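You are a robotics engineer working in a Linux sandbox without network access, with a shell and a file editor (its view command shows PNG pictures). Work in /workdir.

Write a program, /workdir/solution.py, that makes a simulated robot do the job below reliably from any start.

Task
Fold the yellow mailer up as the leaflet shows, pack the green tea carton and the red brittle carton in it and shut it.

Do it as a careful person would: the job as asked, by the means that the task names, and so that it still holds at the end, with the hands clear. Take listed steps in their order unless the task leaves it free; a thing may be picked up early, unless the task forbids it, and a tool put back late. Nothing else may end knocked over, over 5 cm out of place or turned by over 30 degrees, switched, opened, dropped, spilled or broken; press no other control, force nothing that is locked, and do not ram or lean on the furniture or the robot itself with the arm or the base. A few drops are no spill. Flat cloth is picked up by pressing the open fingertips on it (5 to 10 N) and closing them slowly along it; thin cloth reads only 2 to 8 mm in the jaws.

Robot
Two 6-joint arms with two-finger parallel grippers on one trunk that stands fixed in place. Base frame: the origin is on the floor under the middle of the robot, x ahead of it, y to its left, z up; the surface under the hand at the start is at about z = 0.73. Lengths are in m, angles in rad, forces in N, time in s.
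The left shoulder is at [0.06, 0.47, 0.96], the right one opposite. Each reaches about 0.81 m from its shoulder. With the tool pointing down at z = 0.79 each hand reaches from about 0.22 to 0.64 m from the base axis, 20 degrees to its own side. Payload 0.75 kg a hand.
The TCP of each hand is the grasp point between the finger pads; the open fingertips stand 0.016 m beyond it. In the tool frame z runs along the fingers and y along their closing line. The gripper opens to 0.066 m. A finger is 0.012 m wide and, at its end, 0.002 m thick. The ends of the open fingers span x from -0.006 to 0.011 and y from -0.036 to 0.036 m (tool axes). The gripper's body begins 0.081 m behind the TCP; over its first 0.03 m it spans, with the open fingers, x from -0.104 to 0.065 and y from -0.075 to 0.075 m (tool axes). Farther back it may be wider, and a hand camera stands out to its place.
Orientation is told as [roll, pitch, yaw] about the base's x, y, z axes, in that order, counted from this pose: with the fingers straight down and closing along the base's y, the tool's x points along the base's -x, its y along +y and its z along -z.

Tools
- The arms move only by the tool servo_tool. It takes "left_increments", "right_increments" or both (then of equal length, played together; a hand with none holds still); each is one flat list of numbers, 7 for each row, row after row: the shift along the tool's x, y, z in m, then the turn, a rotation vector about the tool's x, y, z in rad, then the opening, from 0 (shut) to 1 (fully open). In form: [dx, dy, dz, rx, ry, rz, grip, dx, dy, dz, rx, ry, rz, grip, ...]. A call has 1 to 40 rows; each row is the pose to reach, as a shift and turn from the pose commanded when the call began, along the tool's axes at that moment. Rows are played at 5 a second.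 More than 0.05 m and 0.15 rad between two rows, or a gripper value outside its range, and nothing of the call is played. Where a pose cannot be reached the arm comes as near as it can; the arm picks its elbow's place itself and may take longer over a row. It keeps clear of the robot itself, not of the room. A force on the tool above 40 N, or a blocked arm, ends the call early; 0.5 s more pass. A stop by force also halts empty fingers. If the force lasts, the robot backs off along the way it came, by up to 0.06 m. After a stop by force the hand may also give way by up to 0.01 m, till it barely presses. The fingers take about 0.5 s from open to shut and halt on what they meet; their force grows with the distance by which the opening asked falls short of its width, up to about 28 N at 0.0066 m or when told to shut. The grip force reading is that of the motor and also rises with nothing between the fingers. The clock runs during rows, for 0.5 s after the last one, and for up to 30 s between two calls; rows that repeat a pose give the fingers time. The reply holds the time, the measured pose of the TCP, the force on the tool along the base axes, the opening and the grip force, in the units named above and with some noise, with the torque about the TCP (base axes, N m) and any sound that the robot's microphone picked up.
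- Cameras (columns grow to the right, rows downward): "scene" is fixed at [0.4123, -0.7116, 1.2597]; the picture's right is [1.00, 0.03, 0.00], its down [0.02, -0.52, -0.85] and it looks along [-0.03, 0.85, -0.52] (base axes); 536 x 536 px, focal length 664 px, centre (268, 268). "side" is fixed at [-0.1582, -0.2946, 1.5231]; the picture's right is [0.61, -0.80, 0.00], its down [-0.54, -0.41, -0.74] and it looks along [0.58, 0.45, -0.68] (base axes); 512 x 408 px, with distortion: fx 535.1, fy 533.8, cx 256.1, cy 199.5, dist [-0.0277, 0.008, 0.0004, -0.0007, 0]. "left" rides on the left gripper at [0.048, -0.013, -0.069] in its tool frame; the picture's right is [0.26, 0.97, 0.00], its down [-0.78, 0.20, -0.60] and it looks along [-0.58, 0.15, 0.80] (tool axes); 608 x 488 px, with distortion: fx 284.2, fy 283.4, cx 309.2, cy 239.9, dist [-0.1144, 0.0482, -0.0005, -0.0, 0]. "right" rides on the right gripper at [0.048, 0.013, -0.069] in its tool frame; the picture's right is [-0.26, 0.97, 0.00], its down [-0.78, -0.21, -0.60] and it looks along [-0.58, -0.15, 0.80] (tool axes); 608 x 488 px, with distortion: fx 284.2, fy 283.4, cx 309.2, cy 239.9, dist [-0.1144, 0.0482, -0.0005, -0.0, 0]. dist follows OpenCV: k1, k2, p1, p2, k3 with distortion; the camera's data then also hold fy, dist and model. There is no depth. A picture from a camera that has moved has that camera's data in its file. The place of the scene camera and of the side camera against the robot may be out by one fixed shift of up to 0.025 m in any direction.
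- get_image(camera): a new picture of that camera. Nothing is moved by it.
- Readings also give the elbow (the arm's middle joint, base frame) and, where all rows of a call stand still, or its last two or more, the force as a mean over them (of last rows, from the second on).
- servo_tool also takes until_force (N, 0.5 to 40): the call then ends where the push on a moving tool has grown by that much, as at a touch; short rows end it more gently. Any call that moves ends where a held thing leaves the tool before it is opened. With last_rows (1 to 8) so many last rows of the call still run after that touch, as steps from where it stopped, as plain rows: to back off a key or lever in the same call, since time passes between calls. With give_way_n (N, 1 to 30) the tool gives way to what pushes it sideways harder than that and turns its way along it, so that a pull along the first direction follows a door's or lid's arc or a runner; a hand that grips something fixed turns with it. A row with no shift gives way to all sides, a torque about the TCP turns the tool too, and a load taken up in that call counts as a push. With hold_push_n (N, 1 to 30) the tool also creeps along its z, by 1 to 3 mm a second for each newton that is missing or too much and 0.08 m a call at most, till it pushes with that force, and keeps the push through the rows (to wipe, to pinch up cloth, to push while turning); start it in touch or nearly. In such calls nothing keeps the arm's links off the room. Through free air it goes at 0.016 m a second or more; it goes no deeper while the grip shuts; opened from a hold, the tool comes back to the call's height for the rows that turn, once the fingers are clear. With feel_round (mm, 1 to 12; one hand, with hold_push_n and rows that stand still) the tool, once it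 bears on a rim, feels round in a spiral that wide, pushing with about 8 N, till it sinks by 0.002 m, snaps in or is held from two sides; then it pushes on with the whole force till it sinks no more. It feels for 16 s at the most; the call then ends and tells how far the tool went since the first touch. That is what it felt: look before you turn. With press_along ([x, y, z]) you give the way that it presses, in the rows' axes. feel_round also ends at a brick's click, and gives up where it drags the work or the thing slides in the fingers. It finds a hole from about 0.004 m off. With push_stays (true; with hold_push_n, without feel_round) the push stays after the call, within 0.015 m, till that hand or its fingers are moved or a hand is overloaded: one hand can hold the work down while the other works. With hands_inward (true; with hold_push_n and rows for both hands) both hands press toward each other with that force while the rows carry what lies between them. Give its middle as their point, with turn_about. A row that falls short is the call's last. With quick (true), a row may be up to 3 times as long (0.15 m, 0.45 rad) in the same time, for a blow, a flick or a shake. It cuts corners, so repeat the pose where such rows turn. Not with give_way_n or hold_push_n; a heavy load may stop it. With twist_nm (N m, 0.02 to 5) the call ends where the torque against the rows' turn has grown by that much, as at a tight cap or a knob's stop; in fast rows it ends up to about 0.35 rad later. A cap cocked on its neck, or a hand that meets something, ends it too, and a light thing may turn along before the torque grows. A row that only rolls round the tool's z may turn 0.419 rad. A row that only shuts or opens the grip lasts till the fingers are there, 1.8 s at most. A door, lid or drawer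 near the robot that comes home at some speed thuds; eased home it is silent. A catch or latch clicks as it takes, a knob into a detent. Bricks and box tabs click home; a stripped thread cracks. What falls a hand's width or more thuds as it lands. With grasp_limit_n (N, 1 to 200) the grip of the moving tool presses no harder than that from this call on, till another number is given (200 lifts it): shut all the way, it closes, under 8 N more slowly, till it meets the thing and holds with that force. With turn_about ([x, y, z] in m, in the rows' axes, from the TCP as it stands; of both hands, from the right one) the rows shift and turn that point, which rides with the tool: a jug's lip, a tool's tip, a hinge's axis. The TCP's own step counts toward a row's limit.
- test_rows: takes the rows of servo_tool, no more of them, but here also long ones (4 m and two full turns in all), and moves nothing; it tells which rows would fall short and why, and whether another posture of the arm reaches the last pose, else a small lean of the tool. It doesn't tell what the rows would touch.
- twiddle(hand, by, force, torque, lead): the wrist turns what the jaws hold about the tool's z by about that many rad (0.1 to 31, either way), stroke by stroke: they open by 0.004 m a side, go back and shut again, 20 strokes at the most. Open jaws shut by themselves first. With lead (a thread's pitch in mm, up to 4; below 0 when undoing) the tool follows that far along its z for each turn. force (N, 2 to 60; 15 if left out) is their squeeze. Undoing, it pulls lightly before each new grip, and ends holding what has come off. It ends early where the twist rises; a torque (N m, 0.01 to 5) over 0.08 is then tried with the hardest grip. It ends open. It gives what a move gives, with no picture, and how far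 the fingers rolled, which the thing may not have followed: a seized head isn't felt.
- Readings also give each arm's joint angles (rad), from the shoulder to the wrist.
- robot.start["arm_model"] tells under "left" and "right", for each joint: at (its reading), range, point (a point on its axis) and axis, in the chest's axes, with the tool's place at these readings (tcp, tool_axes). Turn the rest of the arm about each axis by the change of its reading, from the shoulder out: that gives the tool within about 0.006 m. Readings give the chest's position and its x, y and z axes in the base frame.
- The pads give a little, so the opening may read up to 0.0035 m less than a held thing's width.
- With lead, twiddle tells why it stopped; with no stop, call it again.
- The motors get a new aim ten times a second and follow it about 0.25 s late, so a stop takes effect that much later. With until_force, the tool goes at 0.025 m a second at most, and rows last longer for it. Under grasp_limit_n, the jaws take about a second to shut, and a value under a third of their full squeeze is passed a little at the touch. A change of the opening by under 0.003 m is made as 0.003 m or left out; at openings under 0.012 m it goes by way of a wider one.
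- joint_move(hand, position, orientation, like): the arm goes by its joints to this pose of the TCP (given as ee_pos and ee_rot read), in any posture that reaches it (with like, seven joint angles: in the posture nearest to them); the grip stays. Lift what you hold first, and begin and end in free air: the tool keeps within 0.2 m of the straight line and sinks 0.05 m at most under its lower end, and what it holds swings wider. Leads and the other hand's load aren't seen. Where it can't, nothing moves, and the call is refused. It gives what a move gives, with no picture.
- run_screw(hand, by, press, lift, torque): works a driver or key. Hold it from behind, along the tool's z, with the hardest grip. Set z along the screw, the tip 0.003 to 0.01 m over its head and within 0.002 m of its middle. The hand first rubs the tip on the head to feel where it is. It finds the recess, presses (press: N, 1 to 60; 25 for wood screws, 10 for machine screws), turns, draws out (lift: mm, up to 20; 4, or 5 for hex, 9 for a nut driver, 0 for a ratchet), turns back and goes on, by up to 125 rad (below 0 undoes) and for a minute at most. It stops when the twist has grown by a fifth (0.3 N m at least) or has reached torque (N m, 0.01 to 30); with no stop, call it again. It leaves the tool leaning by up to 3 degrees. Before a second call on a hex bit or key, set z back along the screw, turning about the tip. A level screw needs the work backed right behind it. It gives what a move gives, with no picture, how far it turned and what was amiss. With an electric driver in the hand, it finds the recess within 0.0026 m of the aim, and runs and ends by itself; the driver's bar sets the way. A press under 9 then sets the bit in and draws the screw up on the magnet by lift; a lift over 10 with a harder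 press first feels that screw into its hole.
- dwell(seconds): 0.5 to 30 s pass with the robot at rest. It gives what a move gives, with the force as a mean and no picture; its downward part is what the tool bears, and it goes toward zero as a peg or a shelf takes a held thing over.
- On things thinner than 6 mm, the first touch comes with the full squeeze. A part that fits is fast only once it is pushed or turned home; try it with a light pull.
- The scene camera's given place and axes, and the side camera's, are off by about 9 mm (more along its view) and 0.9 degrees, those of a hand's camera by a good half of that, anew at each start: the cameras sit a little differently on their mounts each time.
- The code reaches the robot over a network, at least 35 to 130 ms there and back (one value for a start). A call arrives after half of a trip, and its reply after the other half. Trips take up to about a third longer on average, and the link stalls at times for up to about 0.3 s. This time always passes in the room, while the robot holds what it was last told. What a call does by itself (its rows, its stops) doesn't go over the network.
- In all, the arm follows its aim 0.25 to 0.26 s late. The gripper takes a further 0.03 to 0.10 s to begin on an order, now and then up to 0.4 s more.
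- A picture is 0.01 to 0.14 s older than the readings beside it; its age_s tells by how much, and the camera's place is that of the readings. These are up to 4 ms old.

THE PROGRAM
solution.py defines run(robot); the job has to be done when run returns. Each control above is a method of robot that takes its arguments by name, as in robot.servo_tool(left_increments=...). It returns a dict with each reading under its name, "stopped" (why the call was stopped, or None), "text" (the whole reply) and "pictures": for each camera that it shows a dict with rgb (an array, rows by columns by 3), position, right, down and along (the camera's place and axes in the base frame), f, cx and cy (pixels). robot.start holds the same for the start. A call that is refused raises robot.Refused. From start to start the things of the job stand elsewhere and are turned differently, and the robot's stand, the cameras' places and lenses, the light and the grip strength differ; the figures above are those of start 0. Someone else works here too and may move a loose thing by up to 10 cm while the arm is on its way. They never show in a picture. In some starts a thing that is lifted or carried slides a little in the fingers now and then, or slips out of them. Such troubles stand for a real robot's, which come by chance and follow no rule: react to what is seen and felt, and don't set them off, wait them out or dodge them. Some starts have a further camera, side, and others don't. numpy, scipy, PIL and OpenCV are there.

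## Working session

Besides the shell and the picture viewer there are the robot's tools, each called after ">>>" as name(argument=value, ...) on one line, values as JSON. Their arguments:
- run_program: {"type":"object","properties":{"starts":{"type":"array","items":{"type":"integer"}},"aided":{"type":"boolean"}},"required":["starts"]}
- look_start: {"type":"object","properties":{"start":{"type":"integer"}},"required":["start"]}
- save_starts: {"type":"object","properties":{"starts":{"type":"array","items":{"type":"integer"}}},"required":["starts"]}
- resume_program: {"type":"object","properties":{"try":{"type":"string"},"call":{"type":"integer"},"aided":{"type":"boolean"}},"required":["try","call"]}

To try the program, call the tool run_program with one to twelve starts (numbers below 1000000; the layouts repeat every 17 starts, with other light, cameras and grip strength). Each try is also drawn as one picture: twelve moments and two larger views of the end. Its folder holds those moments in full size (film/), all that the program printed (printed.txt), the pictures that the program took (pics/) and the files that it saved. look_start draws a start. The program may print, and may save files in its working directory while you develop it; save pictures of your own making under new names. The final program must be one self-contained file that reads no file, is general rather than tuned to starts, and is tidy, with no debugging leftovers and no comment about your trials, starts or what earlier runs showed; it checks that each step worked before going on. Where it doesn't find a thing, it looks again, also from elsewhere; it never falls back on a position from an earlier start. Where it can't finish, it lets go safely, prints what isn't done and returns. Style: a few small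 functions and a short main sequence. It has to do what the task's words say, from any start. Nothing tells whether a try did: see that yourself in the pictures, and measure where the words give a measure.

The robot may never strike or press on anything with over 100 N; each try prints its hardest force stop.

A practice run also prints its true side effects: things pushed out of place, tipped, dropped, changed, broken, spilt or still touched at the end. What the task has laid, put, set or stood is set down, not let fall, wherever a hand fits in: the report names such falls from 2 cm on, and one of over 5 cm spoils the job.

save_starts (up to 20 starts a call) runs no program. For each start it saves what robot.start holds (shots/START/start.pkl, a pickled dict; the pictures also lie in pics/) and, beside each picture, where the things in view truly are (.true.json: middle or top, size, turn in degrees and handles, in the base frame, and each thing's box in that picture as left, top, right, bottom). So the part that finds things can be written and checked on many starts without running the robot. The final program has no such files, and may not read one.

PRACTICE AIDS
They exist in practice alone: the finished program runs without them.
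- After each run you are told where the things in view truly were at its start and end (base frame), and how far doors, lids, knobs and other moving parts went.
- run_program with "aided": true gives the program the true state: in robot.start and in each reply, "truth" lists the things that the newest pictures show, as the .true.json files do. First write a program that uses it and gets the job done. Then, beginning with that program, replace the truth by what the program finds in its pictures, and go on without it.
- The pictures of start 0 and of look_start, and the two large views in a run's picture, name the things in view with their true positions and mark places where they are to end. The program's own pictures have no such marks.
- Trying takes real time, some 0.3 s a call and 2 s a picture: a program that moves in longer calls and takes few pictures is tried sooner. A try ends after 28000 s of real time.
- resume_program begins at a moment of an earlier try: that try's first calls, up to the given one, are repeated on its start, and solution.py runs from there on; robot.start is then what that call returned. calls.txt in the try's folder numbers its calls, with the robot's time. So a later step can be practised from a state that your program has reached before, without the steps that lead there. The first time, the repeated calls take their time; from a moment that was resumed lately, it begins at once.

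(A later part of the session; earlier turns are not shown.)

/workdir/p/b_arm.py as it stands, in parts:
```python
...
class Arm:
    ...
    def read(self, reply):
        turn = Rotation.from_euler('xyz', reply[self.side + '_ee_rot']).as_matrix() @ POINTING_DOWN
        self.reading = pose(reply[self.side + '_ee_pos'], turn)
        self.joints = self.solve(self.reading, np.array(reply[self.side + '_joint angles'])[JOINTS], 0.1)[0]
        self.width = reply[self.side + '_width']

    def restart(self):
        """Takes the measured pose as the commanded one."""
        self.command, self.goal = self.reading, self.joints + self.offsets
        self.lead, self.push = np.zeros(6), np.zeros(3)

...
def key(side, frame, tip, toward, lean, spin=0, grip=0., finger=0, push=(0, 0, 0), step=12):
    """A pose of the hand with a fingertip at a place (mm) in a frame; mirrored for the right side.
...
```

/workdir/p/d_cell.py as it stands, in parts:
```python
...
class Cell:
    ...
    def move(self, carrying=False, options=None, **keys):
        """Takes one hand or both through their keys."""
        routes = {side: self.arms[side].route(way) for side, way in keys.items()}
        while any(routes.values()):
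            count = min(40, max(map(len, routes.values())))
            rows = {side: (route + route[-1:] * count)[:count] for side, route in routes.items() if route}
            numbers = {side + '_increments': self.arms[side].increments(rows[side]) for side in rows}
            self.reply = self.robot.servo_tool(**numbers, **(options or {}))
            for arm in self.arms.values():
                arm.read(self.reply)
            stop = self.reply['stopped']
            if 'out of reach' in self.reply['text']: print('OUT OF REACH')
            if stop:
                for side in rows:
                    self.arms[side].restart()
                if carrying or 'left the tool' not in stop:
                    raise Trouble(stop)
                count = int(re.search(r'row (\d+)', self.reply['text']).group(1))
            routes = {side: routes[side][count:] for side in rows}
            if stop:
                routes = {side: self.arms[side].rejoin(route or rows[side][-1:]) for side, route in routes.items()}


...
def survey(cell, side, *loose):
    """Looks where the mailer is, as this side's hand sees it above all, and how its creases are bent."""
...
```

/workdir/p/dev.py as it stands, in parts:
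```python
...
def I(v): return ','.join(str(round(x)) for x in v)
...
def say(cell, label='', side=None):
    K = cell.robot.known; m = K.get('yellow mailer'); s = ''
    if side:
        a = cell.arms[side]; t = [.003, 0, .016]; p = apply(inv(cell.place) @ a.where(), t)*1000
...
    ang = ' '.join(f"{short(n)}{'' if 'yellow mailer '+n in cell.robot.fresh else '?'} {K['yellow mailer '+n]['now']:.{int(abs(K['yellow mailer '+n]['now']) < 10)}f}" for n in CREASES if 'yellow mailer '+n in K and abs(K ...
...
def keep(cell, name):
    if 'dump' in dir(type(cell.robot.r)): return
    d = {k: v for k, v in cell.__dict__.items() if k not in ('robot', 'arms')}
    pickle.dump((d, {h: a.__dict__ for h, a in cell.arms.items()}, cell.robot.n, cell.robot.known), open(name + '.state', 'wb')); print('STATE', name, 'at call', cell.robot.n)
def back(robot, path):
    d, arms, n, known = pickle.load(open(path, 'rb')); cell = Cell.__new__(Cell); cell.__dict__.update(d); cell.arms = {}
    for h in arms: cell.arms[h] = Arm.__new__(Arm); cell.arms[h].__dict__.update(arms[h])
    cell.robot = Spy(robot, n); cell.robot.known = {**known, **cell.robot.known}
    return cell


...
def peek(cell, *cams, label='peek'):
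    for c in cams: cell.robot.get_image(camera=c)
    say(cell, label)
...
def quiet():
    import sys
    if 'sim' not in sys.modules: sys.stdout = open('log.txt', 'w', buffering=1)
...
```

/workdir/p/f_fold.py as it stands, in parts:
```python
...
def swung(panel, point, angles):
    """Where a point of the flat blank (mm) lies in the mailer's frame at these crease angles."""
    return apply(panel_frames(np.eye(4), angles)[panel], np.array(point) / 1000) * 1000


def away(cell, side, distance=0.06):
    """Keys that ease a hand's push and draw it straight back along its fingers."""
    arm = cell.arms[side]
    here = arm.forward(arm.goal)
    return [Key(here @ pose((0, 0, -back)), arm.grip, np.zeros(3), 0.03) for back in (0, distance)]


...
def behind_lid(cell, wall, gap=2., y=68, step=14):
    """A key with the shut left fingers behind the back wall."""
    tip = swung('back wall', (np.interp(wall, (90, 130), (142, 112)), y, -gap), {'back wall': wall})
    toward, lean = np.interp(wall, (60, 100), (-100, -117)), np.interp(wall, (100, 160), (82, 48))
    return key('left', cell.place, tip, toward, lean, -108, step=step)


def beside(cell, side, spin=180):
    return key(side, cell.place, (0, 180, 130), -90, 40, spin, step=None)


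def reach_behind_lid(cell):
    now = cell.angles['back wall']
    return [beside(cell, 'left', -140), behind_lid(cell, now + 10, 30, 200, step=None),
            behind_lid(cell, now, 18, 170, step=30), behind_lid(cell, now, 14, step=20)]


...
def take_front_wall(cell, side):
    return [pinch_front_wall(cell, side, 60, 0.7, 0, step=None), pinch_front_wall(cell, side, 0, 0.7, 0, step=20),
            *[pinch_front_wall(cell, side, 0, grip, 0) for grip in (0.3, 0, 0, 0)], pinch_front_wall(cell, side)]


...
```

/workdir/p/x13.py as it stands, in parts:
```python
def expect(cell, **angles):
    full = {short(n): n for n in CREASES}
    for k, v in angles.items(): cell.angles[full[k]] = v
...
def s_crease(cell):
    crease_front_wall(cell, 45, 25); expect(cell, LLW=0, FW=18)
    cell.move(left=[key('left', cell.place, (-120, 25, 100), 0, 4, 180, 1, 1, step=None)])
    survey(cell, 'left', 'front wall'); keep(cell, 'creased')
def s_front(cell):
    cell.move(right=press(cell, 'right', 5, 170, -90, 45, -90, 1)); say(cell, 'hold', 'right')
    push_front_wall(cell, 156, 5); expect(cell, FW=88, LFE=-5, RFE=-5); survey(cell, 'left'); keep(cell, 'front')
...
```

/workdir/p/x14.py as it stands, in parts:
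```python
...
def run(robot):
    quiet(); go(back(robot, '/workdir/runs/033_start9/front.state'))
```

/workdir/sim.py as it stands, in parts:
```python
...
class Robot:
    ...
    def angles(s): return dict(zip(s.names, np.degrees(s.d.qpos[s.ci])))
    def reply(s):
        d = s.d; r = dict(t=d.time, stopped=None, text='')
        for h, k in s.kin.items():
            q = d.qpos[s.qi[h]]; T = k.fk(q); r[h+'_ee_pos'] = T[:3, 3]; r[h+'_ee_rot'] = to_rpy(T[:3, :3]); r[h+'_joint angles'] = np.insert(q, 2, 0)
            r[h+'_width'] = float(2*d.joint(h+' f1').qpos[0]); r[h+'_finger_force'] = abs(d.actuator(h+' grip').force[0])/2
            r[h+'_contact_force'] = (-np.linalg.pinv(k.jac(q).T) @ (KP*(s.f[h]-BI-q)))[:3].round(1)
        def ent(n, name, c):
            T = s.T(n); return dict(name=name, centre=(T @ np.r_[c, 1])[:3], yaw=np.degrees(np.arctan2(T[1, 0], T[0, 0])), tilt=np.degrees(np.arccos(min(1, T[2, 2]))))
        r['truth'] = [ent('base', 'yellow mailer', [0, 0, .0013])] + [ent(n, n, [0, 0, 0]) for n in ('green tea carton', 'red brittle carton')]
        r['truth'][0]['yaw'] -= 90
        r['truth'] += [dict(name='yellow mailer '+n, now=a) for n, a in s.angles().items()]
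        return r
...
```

```bash
cd /workdir && cat p/g_pack.py p/dev.py && ./mkp p/x14.py
```

```text
# ---------------------------------------------------------------- the cartons

HAND = np.array([(x, y, 16 - height) for x, half, height in ((28, 75, 97), (-28, 75, 97), (65, 25, 85), (-112, 22, 115), (-112, 22, 155))
                 for y in (half, -half)]) / 1000
GENTLE, FIRM = {'grasp_limit_n': 7}, {'grasp_limit_n': 200}
PARKING = {'right': on_table(0.56, -0.135, 0), 'left': on_table(0.42, 0.5, 0)}
LOOKOUTS = {'right': ((0.42, -0.15), (0.3, -0.08), (0.52, -0.05)), 'left': ((0.4, 0.45), (0.3, 0.5), (0.5, 0.3))}
HALF_TURN = about((0, 0, 1), 180)


def room_for(hand):
    """How far the hand's body stays from the robot's own front and from the things to the right."""
    points = apply(hand.pose, HAND)
    above = np.maximum(points[:, 2] - TABLE - 0.1, 0) * 2
    return min(np.min(points[:, 0] - 0.16), np.min(0.64 - points[:, 0]), np.min(points[:, 1] + 0.25 + above), 0.05)


def locate(cell, carton):
    """Where a carton lies on the table; the hand goes looking for it where no camera shows it."""
    side = carton.side
    for spot in (None, *LOOKOUTS[side]):
        if spot:
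            cell.move(**{side: [key(side, pose((*spot, TABLE)), (0, 0, 170), -10, 20, 180, 1, step=None)]})
        place = find_carton([cell.view(camera) for camera in (side, *cell.fixed)], carton)
        if place is not None:
            return place
    raise Trouble(f'the {carton.name} is not in sight')


def hold_on(carton, place, height=0., grip=0., **more):
    """A key with the fingers across the carton, leaning along it."""
    return key(carton.side, place, (0, 0, 7 + height), 0, 24 if carton.side == 'right' else 0, -90, grip, **more)


def best_grasp(cell, carton, place, targets):
    """Chooses how the hand is turned on the carton, and which way round to put it down."""
    arm = cell.arms[carton.side]
    for tilts in ((0,), (9, -9), (16, -16)):
        found = []
        for end, tilt, target in product((np.eye(4), HALF_TURN), tilts, targets):
            turn = end @ about((1, 0, 0), tilt, (0, 0, 7))
            keys = [hold_on(carton, place @ turn, 100, step=None), hold_on(carton, place @ turn, -5, step=40),
                    hold_on(carton, target, 80, step=40), hold_on(carton, target, step=40)]
            with suppress(Trouble):
                found.append((room_for(keys[1]) - len(arm.route(keys)) * 1e-4, turn, target))
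        if found:
            return max(found, key=lambda option: option[0])[1:]
    raise Trouble(f'the {carton.name} is out of reach')


def pick_up(cell, carton, targets):
    """Grasps a carton on the table. Gives the frame of the grasp and the target that suits it."""
    side, place, opened = carton.side, locate(cell, carton), (carton.size[1] + 0.017) / OPENING
    for _ in range(4):
        turn, target = best_grasp(cell, carton, place, targets)
        cell.move(**{side: [hold_on(carton, place @ turn, 100, 1, step=None), hold_on(carton, place @ turn, 70, 1, step=25)]})
        seen = find_carton([cell.view(side)], carton)
        seen = locate(cell, carton) if seen is None else seen
        seen = seen if seen[:3, 0] @ place[:3, 0] > 0 else seen @ HALF_TURN
        change, place = np.abs(gap(seen, place)), seen
        if change[:2].max() < 0.02 and change[5] < 0.15:
            break
    place = place @ turn
    cell.move(**{side: [hold_on(carton, place, 25, opened, step=20), hold_on(carton, place, 0, opened, step=8)]})
    cell.move(options=GENTLE, **{side: [hold_on(carton, place)] * 7}); say(cell, 'gripped', side); sayc(cell, carton, place)
    if abs(cell.arms[side].width - carton.size[1] + 0.001) > 0.005:
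        raise Trouble(f'the {carton.name} is not in the fingers')
    return place, target


def carry(cell, carton, place, target, height, by=None):
    """Carries the held carton over, by way of a place if one is given, at a height (mm); sets it down and lets go."""
    side, opened = carton.side, (carton.size[1] + 0.007) / OPENING
    rise = height - (target[2, 3] - TABLE) * 1000
    way = [hold_on(carton, place, 15, step=10)]
    if by is not None:
        way += [hold_on(carton, pose(by, target[:3, :3]), lift, step=25) for lift in (15, height)]
    cell.move(True, **{side: way + [hold_on(carton, target, rise, step=25)]})
    cell.move(True, **{side: [hold_on(carton, target, 8, step=10), hold_on(carton, target, step=4, push=-UP * 2)]}); say(cell, 'set', side)
    cell.move(options=FIRM, **{side: [hold_on(carton, target, 0, opened)] * 3 + [hold_on(carton, target, 30, opened, step=10), hold_on(carton, target, 120, opened, step=25)]})
    sayc(cell, carton, target)


def in_the_way(carton, place):
    corners = carton_corners(carton, place)
    if carton.side == 'left':
        return corners[:, 1].min() < 0.39
    return corners[:, 0].min() < 0.49 or corners[:, 1].max() > -0.08


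def park(cell, carton):
    """Puts a carton aside if it lies where the blank or the hands will pass."""
    if in_the_way(carton, locate(cell, carton)):
        spot = PARKING[carton.side]
        carry(cell, carton, *pick_up(cell, carton, [spot, spot @ HALF_TURN]), 15)


def pack(cell, carton, level):
    spot = cell.place @ pose((0, 0, level), exp((0, 0, np.pi / 2)))
    carry(cell, carton, *pick_up(cell, carton, [spot] if carton.side == 'right' else [spot, spot @ HALF_TURN]), 80,
          apply(cell.place, (-0.01, SIDES[carton.side] * 0.175, 0)))
# ---- development helpers
import pickle, time, os
np.set_printoptions(precision=1, suppress=True, linewidth=200)
class Spy:
    "counts calls and logs pictures"
    def __init__(s, robot, n=0): s.r = robot; s.start = robot.start; s.Refused = robot.Refused; s.n = n; s.known = {}; s.pics = []; s.note(robot.start); s.t0 = time.time()
    def note(s, r):
        s.fresh = [t['name'] for t in r.get('truth', [])]
        for t in r.get('truth', []): s.known[t['name']] = t
    def __getattr__(s, k):
        def f(**kw):
            r = getattr(s.r, k)(**kw); s.n += 1; s.note(r)
            if k == 'get_image': s.pics = (s.pics + [(kw['camera'], r['pictures'][kw['camera']])])[-4:]
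            extra = [l for l in r['text'].split('\n') if l and not l.startswith(('t:', 'left_', 'right_', 'chest', 'left joints', 'right joints'))]
            if extra and k != 'get_image': print('TEXT', s.n, extra)
            return r
        return f
def I(v): return ','.join(str(round(x)) for x in v)
def short(n): return ''.join(w[0] for w in n.split()).upper() if ' ' in n else n
def use_truth(cell, place=True):
    K = cell.robot.known; m = K['yellow mailer']
    if place: cell.place = on_table(*m['centre'][:2], m['yaw'] + 90)
    for n in CREASES:
        if 'yellow mailer ' + n in K: cell.angles[n] = K['yellow mailer ' + n]['now']
SAID = {}
def say(cell, label='', side=None):
    K = cell.robot.known; m = K.get('yellow mailer'); s = ''
    if side:
        a = cell.arms[side]; t = [.003, 0, .016]; p = apply(inv(cell.place) @ a.where(), t)*1000
        s = f"err {I(p - apply(inv(cell.place) @ a.forward(a.goal), t)*1000)} w{a.width*1000:.0f}"
    ang = ' '.join(f"{short(n)}{'' if 'yellow mailer '+n in cell.robot.fresh else '?'} {K['yellow mailer '+n]['now']:.{int(abs(K['yellow mailer '+n]['now']) < 10)}f}" for n in CREASES if 'yellow mailer '+n in K and abs(K['yellow mailer '+n]['now'] - SAID.get(n, 0)) > 1.9 and not SAID.update({n: K['yellow mailer '+n]['now']}))
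    print(cell.robot.n, f"t{cell.reply['t']:.0f}", label, s, m and f"| {I(np.array(m['centre'][:2])*1000)} {m['yaw']+90:.0f}{' tilt %.0f' % m['tilt'] if m['tilt'] > .5 else ''} |", ang, flush=True)
def keep(cell, name):
    if 'dump' in dir(type(cell.robot.r)): return
    d = {k: v for k, v in cell.__dict__.items() if k not in ('robot', 'arms')}
    pickle.dump((d, {h: a.__dict__ for h, a in cell.arms.items()}, cell.robot.n, cell.robot.known), open(name + '.state', 'wb')); print('STATE', name, 'at call', cell.robot.n)
def back(robot, path):
    d, arms, n, known = pickle.load(open(path, 'rb')); cell = Cell.__new__(Cell); cell.__dict__.update(d); cell.arms = {}
    for h in arms: cell.arms[h] = Arm.__new__(Arm); cell.arms[h].__dict__.update(arms[h])
    cell.robot = Spy(robot, n); cell.robot.known = {**known, **cell.robot.known}
    return cell


def from_old(robot, path, n):
    d = pickle.load(open(path, 'rb')); st = pickle.load(open(f'/workdir/shots/{n}/start.pkl', 'rb'))
    class R: start = st
    cell = Cell(R); cell.robot = Spy(robot, d['n']); cell.reply = d['last']; cell.robot.note(d['last'])
    for h, a in cell.arms.items():
        a.read(d['last']); a.offsets = d['off'][h]; a.mount = d['mount'][h]; a.command = d['cmd'][h]; a.goal = a.solve(a.command, a.joints)[0] + a.offsets; a.grip = d['grip'][h]
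    cell.place = d['M']; return cell
def peek(cell, *cams, label='peek'):
    for c in cams: cell.robot.get_image(camera=c)
    say(cell, label)
def logged(cell, views, loose, found):
    K = cell.robot.known; m = K.get('yellow mailer'); T = {n: K['yellow mailer '+n]['now'] for n in CREASES if 'yellow mailer '+n in K}
    pics = [(c, {**p, 'rgb': cv2.imencode('.png', p['rgb'])[1]}) for c, p in cell.robot.pics[-len(views):]]
    pickle.dump(dict(pics=pics, frames=[v.frame for v in views], doubts=[v.doubt[[0, 3]] for v in views], place=cell.place, angles=cell.angles, loose=loose, truth=T, m=m, found=tuple(found[:5])), open('/tmp/survey.pkl' if 'dump' in dir(type(cell.robot.r)) else f'survey{cell.robot.n:03d}.pkl', 'wb'))
    ang = ' '.join(f"{short(n)} {a:.0f}" + (f"({T[n]:.0f})" if n in T and abs(T[n]-a) > 2.5 else '') for n, a in found.angles.items() if abs(T.get(n, a) - a) > 3.5 or abs(a - cell.angles[n]) > 3.5)
    p = np.r_[found.place[:2, 3]*1000, heading(found.place)]
    print(cell.robot.n, f'  SEE {found.score:.0f} {found.share:.2f}', I(p), 'moved', I(p - np.r_[cell.place[:2, 3]*1000, heading(cell.place)]), m and f"vs {I(p - np.r_[np.array(m['centre'][:2])*1000, m['yaw']+90])}", ang, flush=True)
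def quiet():
    import sys
    if 'sim' not in sys.modules: sys.stdout = open('log.txt', 'w', buffering=1)
def margin(cell, side, keys):
    "smallest joint margin along the keys, or None"
    arm = cell.arms[side]
    try: rows = arm.route([keys[0]._replace(step=None)] + keys[1:]); n = len(arm.route([keys[0]._replace(step=None)]))
    except Trouble: return None
    J = np.array([r[0] for r in rows[n-1:]]); m = np.minimum(J - arm.limits[0], arm.limits[1] - J).min(0)
    return f'{m.min():.2f}j{m.argmin()}'
def sayc(cell, carton, place):
    t = cell.robot.known.get(carton.name)
    print('    ', carton.name[:3], I(place[:3, 3]*1000), round(heading(place)), t and f"true {I(np.array(t['centre'])*1000)} {t['yaw']:.0f} tilt {t['tilt']:.0f}")
def contacts():
    import mujoco
    m, d = r.m, r.d; f = np.zeros(6); out = {}
    for i, (a, b) in enumerate(d.contact.geom):
        mujoco.mj_contactForce(m, d, i, f); k = m.geom(a).name + '/' + m.geom(b).name
        o = out.setdefault(k, [0, 0]); o[0] += f[0]; o[1] = o[1] + f[0]*apply(inv(cell.place), d.contact.pos[i])*1000
    print('   C', {k: (round(v[0], 1), (v[1]/v[0]).round().tolist()) for k, v in out.items() if v[0] > .3})
def ghost(cell, side, k):
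    "worst force that joint friction can feign at a pose, and joints"
    arm = cell.arms[side]
    try: q = arm.posture(k.pose)
    except Trouble: return 'X'
    A = np.linalg.inv(arm.chain(q)[1].T)[:3] * STIFFNESS * PLAY
    return f"{max(np.linalg.norm(A @ s) for s in product((1, -1), repeat=6)):.0f}N[{I(q*57.3)}]"
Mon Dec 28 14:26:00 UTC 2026
```

>>> resume_program(try="033_start9", call=98, aided=true)

```text
start 9: the program ran to its end; ended at 393 s after 86 calls; force stops 0; side effects: gift box front is still touched; gift box right inner is still touched; picture: runs/035_start9/film.png
truly, at the start (base frame, m): yellow mailer middle [0.336, 0.109, 0.731], turned -79.0 degrees; green tea carton middle [0.443, 0.508, 0.739], turned 117.0 degrees; yellow mailer inside top [0.34, 0.11, 0.733], turned -79.0 degrees; red brittle carton middle [0.402, -0.184, 0.738], turned 43.0 degrees; yellow mailer right front ear middle [0.272, -0.02, 0.731], turned to -0.0 degrees (shut 90.0, open 0.0); yellow mailer right outer wall middle [0.361, -0.014, 0.731], turned to -0.0 degrees (shut 90.0, open 0.0); yellow mailer front wall middle [0.249, 0.093, 0.731], turned to 0.0 degrees (shut 90.0, open 0.0); yellow mailer right wall top middle [0.367, -0.049, 0.731], turned to 0.0 degrees (shut 90.0, open 0.0); yellow mailer right inner wall middle [0.374, -0.084, 0.731], turned to 0.0 degrees (shut 90.0, open 0.0); yellow mailer right back ear middle [0.444, 0.013, 0.731], turned to 0.0 degrees (shut 90.0, open 0.0); yellow mailer back wall middle [0.424, 0.127, 0.731], turned to -0.0 degrees (shut 90.0, open 0.0); yellow mailer left front ear middle [0.228, 0.206, 0.731], turned to -0.0 degrees (shut 90.0, open 0.0); yellow mailer left inner wall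 middle [0.299, 0.303, 0.731], turned to 0.0 degrees (shut 90.0, open 0.0); yellow mailer left outer wall middle [0.312, 0.233, 0.731], turned to -0.0 degrees (shut 90.0, open 0.0); yellow mailer left wall top middle [0.305, 0.268, 0.731], turned to 0.0 degrees (shut 90.0, open 0.0); yellow mailer right lid wing middle [0.53, 0.039, 0.731], turned to 0.0 degrees (shut 90.0, open 0.0)
truly, at the end (base frame, m): yellow mailer middle [0.362, 0.149, 0.732], turned -82.0 degrees; green tea carton middle [0.443, 0.508, 0.739], turned 117.0 degrees; yellow mailer inside top [0.366, 0.149, 0.733], turned -82.0 degrees; red brittle carton middle [0.557, -0.129, 0.738], turned 0.0 degrees; yellow mailer front wall middle [0.307, 0.142, 0.764], turned to 90.6 degrees (shut 90.0, open 0.0); yellow mailer left front ear middle [0.319, 0.236, 0.762], turned to 86.3 degrees (shut 90.0, open 0.0); yellow mailer right inner wall middle [0.375, 0.056, 0.835], turned to 1.8 degrees (shut 90.0, open 0.0); yellow mailer right wall top middle [0.375, 0.054, 0.8], turned to 5.5 degrees (shut 90.0, open 0.0); yellow mailer left inner wall middle [0.346, 0.272, 0.804], turned to 62.2 degrees (shut 90.0, open 0.0); yellow mailer left outer wall middle [0.347, 0.266, 0.753], turned to 40.1 degrees (shut 90.0, open 0.0); yellow mailer right front ear middle [0.343, 0.057, 0.762], turned to 92.6 degrees (shut 90.0, open 0.0); yellow mailer left back ear middle [0.396, 0.246, 0.77], turned to 86.0 degrees (shut 90.0, open 0.0); yellow mailer left wall top middle [0.343, 0.292, 0.777], turned to 29.7 degrees (shut 90.0, open 0.0); yellow mailer right outer wall middle [0.375, 0.055, 0.764], turned to 87.3 degrees (shut 90.0, open 0.0); yellow mailer back wall middle [0.432, 0.158, 0.761], turned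 to 65.6 degrees (shut 90.0, open 0.0); yellow mailer right back ear middle [0.42, 0.065, 0.77], turned to 88.2 degrees (shut 90.0, open 0.0)
truly, parts that move: yellow mailer right front ear turns from 90 (shut) to 0 (open) degrees: -0 at the start, -28.6 to 159.8 on the way, 92.6 at the end; yellow mailer right outer wall turns from 90 (shut) to 0 (open) degrees: -0 at the start, -0 to 91.2 on the way, 87.3 at the end; yellow mailer front wall turns from 90 (shut) to 0 (open) degrees: 0 at the start, 0 to 148.9 on the way, 90.6 at the end; yellow mailer right wall top turns from 90 (shut) to 0 (open) degrees: 0 at the start, -0.5 to 14.7 on the way, 5.5 at the end; yellow mailer right inner wall turns from 90 (shut) to 0 (open) degrees: 0 at the start, -7.5 to 12.9 on the way, 1.8 at the end; yellow mailer right back ear turns from 90 (shut) to 0 (open) degrees: 0 at the start, -8 to 131 on the way, 88.2 at the end; yellow mailer back wall turns from 90 (shut) to 0 (open) degrees: -0 at the start, -0 to 140.1 on the way, 65.6 at the end; yellow mailer left front ear turns from 90 (shut) to 0 (open) degrees: -0 at the start, -28.6 to 147.7 on the way, 86.3 at the end
```

```bash
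cd /workdir && cat runs/035_start9/log.txt | cut -c1-260; ls runs/035_start9 runs/035_start9/film
```

```text
102 t186 tilted err 1,1,-2 w2 | 364,129 -1 tilt 43 | FW 42 BW 56 LLW -24 ROW 2.4
109   SEE 212 0.76 377,121,0 moved -6,-2,1 vs 4,-3,0 FW 12
STATE creased at call 109
110 t204 hold err 1,4,4 w66 | 374,124 0 | FW 11 BW 50 LLW? 0.4 ROW -0.0
112 t217 over err -5,-3,5 w66 | 375,124 -1 | FW 149 LFE -29 RFE -29
117   SEE 167 0.69 379,121,0 moved 2,1,0 vs 4,-3,1 LFE -10 RFE -5(-11)
STATE front at call 117
119 t237 over err 13,0,13 w0 | 375,124 0 | FW? 86 BW 140 LFE -11 LBE -8.0 RFE -11 RBE -8.0
124   SEE 161 0.67 378,122,0 moved 0,1,0 vs 4,-2,0 BW 79(140) RFE -5(-11) RBE -1
STATE walls at call 124
125 t249 pinch err -2,1,2 w2 | 372,124 0 | FW 89 BW 78 LBE -1.0 RBE -1.0
127 t260 ear over err 1,-1,1 w0 | 372,124 0 | BW 70 LBE 158
128 t263 back err 2,-2,2 w0 | 372,124 0 | LBE 91
130 t275 ear over err 3,0,1 w0 | 372,124 0 | LFE 148
131 t278 front err 1,-3,2 w0 | 372,124 0 | LFE 86
135   SEE 115 0.54 376,122,0 moved -2,0,0 vs 4,-2,0 FW 89 BW 70 LFE 82(86) RFE -10
STATE left_ears at call 135
137 t284 lifted err 2,-2,2 w66 | 370,83 0 tilt 6 | ROW 2.3 RWT 2.1
138 t286 down err 3,-3,2 w66 | 371,121 0 | LOW 9.0 LWT 4.5 LIW 4.0
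139 t294 up err 4,4,1 w66 | 371,121 0 | LFE 90 LOW 90 LWT 23 LIW 12
144   SEE 119 0.58 374,120,0 moved -2,-2,0 vs 3,-1,0 LFE 88 LWT 5(9)
STATE left_raised at call 144
145 t302 upright err 2,2,0 w66 | 371,121 0 | LWT 26
146 t307 down err 3,-10,12 w33 | 371,121 0 | LWT 36 LIW 110
147 t309 squeeze err 3,-13,13 w33 | 371,121 0 | 
148 t310 open err 3,-13,13 w33 | 371,121 0 | 
TEXT 149 ['stopped in row 5 (left hand): the held thing left the tool; the commanded pose is now the measured one']
150 t313 out err -1,-1,0 w28 | 358,130 3 | BW 67 LFE 86 LBE 86 LOW 50 LWT 30 LIW 62
154   SEE 109 0.63 363,127,3 moved -11,8,3 vs 5,-3,0 LOW 95(50) LWT 87(30) LIW 87(62)
STATE left_done at call 154
156 t327 pinch err -1,1,1 w2 | 359,137 4 | LOW 38 LWT 35 LIW 78
158 t338 ear over err -4,20,33 w0 | 361,139 5 | RBE 131 ROW 0.2
159 t341 back err -3,14,22 w0 | 361,139 5 | BW 65 RBE 75
161 t353 ear over err 1,15,30 w0 | 361,139 5 | RFE 160
162 t356 front err -1,15,21 w0 | 361,139 5 | RFE 93
166   SEE 106 0.56 364,137,5 moved 1,10,2 vs 3,-2,0 LOW 94(38) LWT 87(35) LIW 87(76) RBE 74
STATE right_ears at call 166
168 t362 lifted err 0,18,25 w66 | 355,183 5 tilt 8 | FW 85 LWT 30 LIW 62
169 t364 down err 0,18,24 w66 | 360,145 6 | FW 90 ROW 16 RWT 7.3 RIW 6.5
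170 t372 up err -1,9,30 w66 | 360,145 6 | RBE 91 ROW 90 RWT 15 RIW 13
175   SEE 61 0.46 363,144,6 moved -1,7,1 vs 3,-1,0 LOW 94(40) LWT 87(30) LIW 87(62)
STATE right_raised at call 175
176 t380 upright err 4,7,28 w66 | 360,145 6 | RFE 97 RWT 12 RIW 4.8
177 t384 down err 28,9,56 w19 | 364,151 9 | RFE 116 RIW -1.1
178 t390 squeeze err 28,5,56 w4 | 364,151 9 | RFE 118 RWT 9.6 RIW -7.5
179 t392 open err 17,13,41 w27 | 364,151 9 | RFE 94 RWT 4.3 RIW 0.8
180 t393 out err -3,12,23 w26 | 362,149 8 | RBE 88 ROW 88
184   SEE 106 0.53 367,147,8 moved 4,3,2 vs 5,-2,0 LOW 93(40) LWT 86(30) LIW 86(62) RBE 68(88) ROW 94(87) RWT 89(6) RIW 91(2)
STATE right_done at call 184
runs/035_start9:
calls.txt
creased.state
film
film.png
front.state
left_done.state
left_ears.state
left_raised.state
log.txt
pics
printed.txt
right_done.state
right_ears.state
right_raised.state
solution.py
survey109.pkl
survey117.pkl
survey124.pkl
survey135.pkl
survey144.pkl
survey154.pkl
survey166.pkl
survey175.pkl
survey184.pkl
walls.state

runs/035_start9/film:
00_165s.png
01_193s.png
02_212s.png
03_219s.png
04_243s.png
05_275s.png
06_294s.png
07_313s.png
08_336s.png
09_356s.png
10_374s.png
11_393s.png
```

View /workdir/runs/035_start9/film.png

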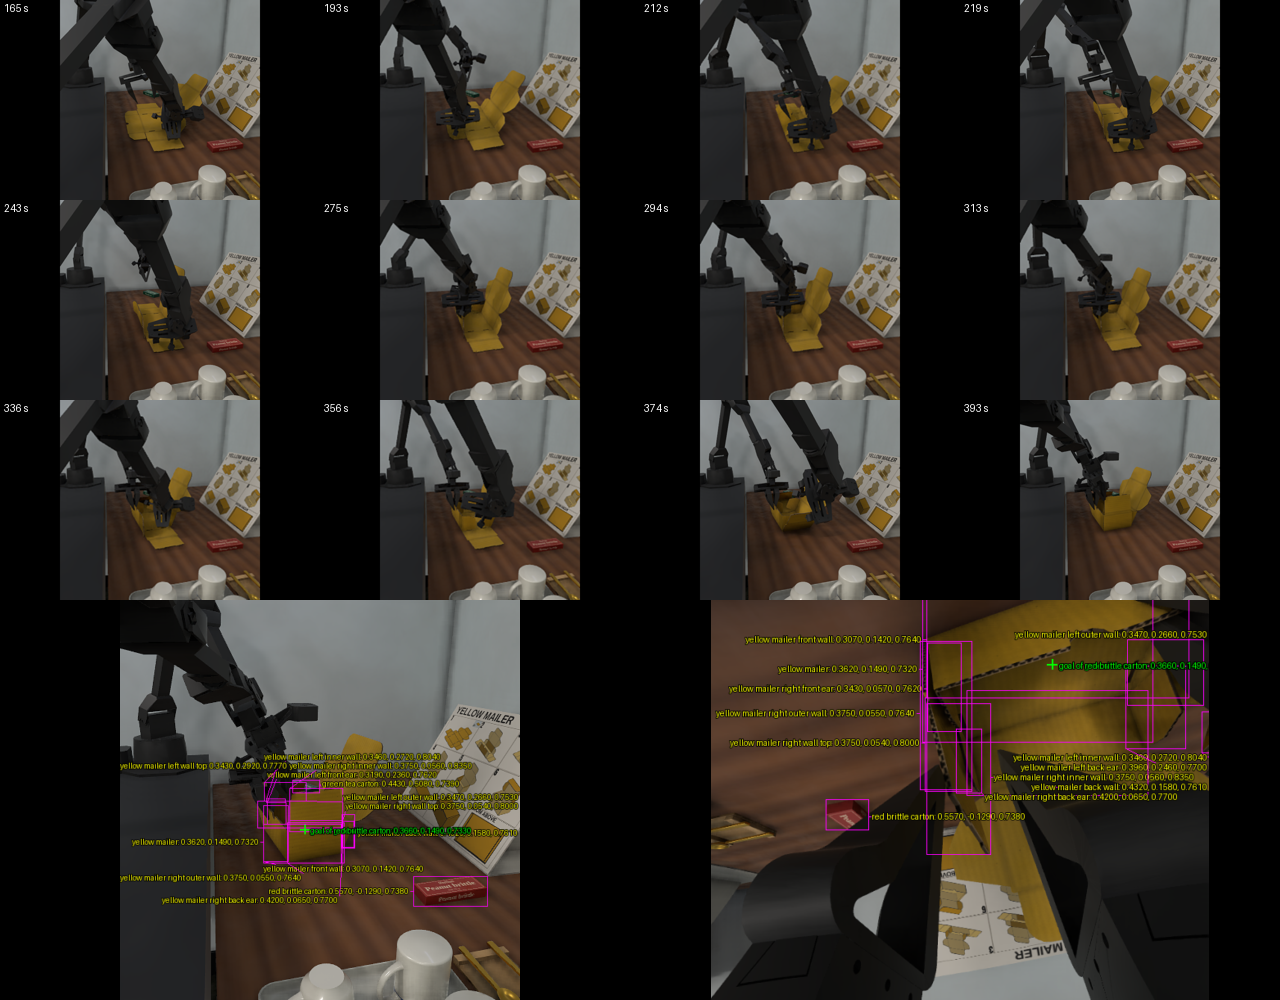

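```bash
cd /workdir && sed -n '117,122p;146,162p' runs/035_start9/calls.txt | cut -c1-300; cat runs/035_start9/printed.txt | head
```

```text
117 219.3 s get_image
118 228.2 s servo_tool
119 236.6 s servo_tool
120 243.0 s servo_tool
121 243.1 s get_image
122 243.1 s get_image
146 307.2 s servo_tool
147 308.8 s servo_tool
148 310.1 s servo_tool
149 312.6 s servo_tool
150 313.3 s servo_tool
151 313.4 s get_image
152 313.4 s get_image
153 313.5 s get_image
154 313.6 s get_image
155 319.2 s servo_tool
156 327.2 s servo_tool
157 335.8 s servo_tool
158 338.2 s servo_tool
159 340.6 s servo_tool
160 349.2 s servo_tool
161 353.1 s servo_tool
162 355.5 s servo_tool
```

```bash
cd /workdir && python3 - <<'E'
import re
s=open('p/d_cell.py').read()
s=s.replace("""                for side in rows:
                    self.arms[side].restart()
""","""                for arm in self.arms.values():
                    arm.restart()
""")
open('p/d_cell.py','w').write(s)
s=open('p/dev.py').read()
s=s.replace("""w{a.width*1000:.0f}\"""","""w{a.width*1000:.0f} F {I(cell.reply[side+'_contact_force'])}\"""")
open('p/dev.py','w').write(s)
E
cat > p/x15.py <<'E'
exec(open('/workdir/p/x13.py').read())
def sliced(cell, side, way, n, label):
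    for i in range(0, len(way), n): cell.move(**{side: way[i:i+n]}); say(cell, f'{label}{i}', side)
def go(cell):
    now = cell.angles['back wall']
    cell.move(left=reach_behind_lid(cell)); say(cell, 'behind', 'left')
    for wall in (90, 115, 130, 140, 150, 158, 166):
        cell.move(left=[behind_lid(cell, w) for w in np.linspace(now, wall, 4)[1:]] + [behind_lid(cell, wall)]*2); say(cell, f'bw{wall}', 'left'); now = wall
    peek(cell, 'scene', 'left', 'right')
    cell.move(left=[behind_lid(cell, 166)]*20); say(cell, 'held', 'left')
    way = [behind_lid(cell, wall, step=22) for wall in np.linspace(166, 79, 6)]
    cell.move(left=way + [behind_lid(cell, 79, 12, 180, step=30), beside(cell, 'left')])
    expect(cell, BW=84, LBE=-5, RBE=-5); survey(cell, 'left'); peek(cell, 'scene'); keep(cell, 'walls')
    cell.move(right=away(cell, 'right', .1) + take_front_wall(cell, 'right')); say(cell, 'pinch', 'right')
    side, sign, ear, wall = 'left', 1, 'left back ear', 'back wall'
    def at(turn, z=0., step=10, shift=(0, 0, 0)):
        tip = swung(ear, (sign * (56.5 + 12), 132, z), {wall: cell.angles[wall], ear: turn})
        return key(side, cell.place, tip + shift, -90 + sign * np.interp(turn, (60, 150), (0, 18)), 53, 180, step=step)
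    now = cell.angles[ear]
    sliced(cell, side, [at(now, -18, None, (0, 60, 70)), at(now, -18, 30, (0, 25, 0)), at(now, -18, 15)], 1, 'app')
    sliced(cell, side, [at(turn, np.interp(turn, (0, 90, 150), (-6, -1, -4))) for turn in np.linspace(now, 156, 11)[1:]], 1, 'ear')
    peek(cell, 'scene', 'left', 'right')
    sliced(cell, side, [at(156, -4)]*20, 10, 'hold')
    sliced(cell, side, [at(turn, -3, 18) for turn in np.linspace(156, 78, 5)] + [at(78, -3, 35, (0, 90, 60))], 2, 'back')
    peek(cell, 'scene')
def run(robot):
    quiet(); go(back(robot, '/workdir/runs/035_start9/front.state'))
E
./mkp p/x15.py; sed -n 1,200p rep.py
```

```text
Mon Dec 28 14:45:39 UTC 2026
"replica harness: python3 rep.py experiment.py 'code'"
import sim, sys, glob
for f in sorted(glob.glob('/workdir/p/[a-w]_*.py')) + ['/workdir/p/dev.py', sys.argv[1]]: exec(compile(open(f).read(), f, 'exec'))
def new(n=9, **k):
    global r, cell
    r = sim.Robot(n, **k); cell = Cell(Spy(r)); use_truth(cell); return cell
def save(name): pickle.dump((r.dump(), {h: a.__dict__ for h, a in cell.arms.items()}, {k: v for k, v in cell.__dict__.items() if k not in ('robot', 'arms')}), open(f'/workdir/v/{name}.rep', 'wb'))
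def load(name, **k):
    new(place=(.38, .12, 0), **k); x, arms, d = pickle.load(open(f'/workdir/v/{name}.rep', 'rb')); r.load(x); cell.__dict__.update(d); cell.robot.note(r.start)
    for h in arms: cell.arms[h].__dict__.update(arms[h])
    return cell
def put(name, x, y, yaw, z=0):
    r.d.joint(name).qpos[:] = [x, y, .74+z, np.cos(np.radians(yaw/2)), 0, 0, np.sin(np.radians(yaw/2))]; r.d.joint(name).qvel[:] = 0
def parked(): put('red brittle carton', .56, -.13, 0); put('green tea carton', .4, .56, 0)
def setup(place=(.367, .09, 0), latch=(), **ang):
    new(place=place); parked(); full = {short(n): n for n in CREASES}
    for h in latch:
        for n, a in (('outer wall', 90), ('wall top', 90), ('inner wall', 90), ('front ear', 90), ('back ear', 90)): ang.setdefault(short(h + ' ' + n), a)
        r.d.eq_active[r.m.equality(h + ' tab').id] = 1
    for k, a in ang.items():
        i = r.names.index(full[k]); r.d.qpos[r.ci[i]] = np.radians(a); r.rest[:, i] = np.radians(a)
    r.step(.5); cell.robot.note(r.reply()); use_truth(cell); r.hits = {}
sheet = dict(n=250)
def hits(every=False):
    H = {}
    for k, v in r.hits.items():
        k = '/'.join(short(n) if n in PANELS else n.replace('left ', 'l.').replace('right ', 'r.').replace('finger-1', 'f').replace('finger1', 'f') for n in k.split('/')); H[k] = max(H.get(k, -99), v)
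    if H: print("   HITS", ' '.join(f'{k} {v:.0f}' if v >= 0 else f'{k} ~{-v:.0f}mm' for k, v in H.items()))
    r.hits = {}
try: exec(sys.argv[2])
finally:
    if r.frames: r.sheet(**sheet)
    else: cv2.imwrite('/workdir/v/s.png', np.zeros((8, 8, 3), 'u1'))
    hits()
```

```bash
cd /workdir && python3 - <<'E'
s=open('p/x15.py').read()
s=s.replace("def go(cell):\n","def go(cell):\n    if cell.angles['front wall'] < 50 or cell.robot.n == 98:\n        expect(cell, FW=0, LFE=0, RFE=0); cell.move(right=away(cell, 'right', .1)); s_crease(cell); s_front(cell)\n")
s=s.replace("035_start9/front","033_start9/front").replace("exec(open('/workdir/p/x13.py').read())\n","")
open('p/x15.py','w').write(s)
E
cat p/x13.py p/x15.py > /tmp/x.py; time python3 rep.py /tmp/x.py "setup(place=(.375,.124,0), FW=86, BW=50, LFE=-10, RFE=-10); cell.move(right=press(cell, 'right', 5, 170, -90, 45, -90, 1), left=[beside(cell,'left')]); go(cell)" 2>&1 | cut -c1-200; ./mkp p/x13.py p/x15.py
```

```text
Traceback (most recent call last):
  File "/workdir/rep.py", line 30, in <module>
    try: exec(sys.argv[2])
         ~~~~^^^^^^^^^^^^^
  File "<string>", line 1, in <module>
  File "/workdir/p/d_cell.py", line 24, in move
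    routes = {side: self.arms[side].route(way) for side, way in keys.items()}
                    ~~~~~~~~~~~~~~~~~~~~~^^^^^
  File "/workdir/p/b_arm.py", line 88, in route
    way = [joints, self.posture(key.pose)]
                   ~~~~~~~~~~~~^^^^^^^^^^
  File "/workdir/p/b_arm.py", line 77, in posture
    raise Trouble(f'the {self.side} hand cannot reach {target[:3, 3].round(3)}')
Trouble: the right hand cannot reach [ 0.6 -0.1  0.8]
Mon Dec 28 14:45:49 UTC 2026
real	0m0.927s
user	0m0.891s
sys	0m0.091s
```

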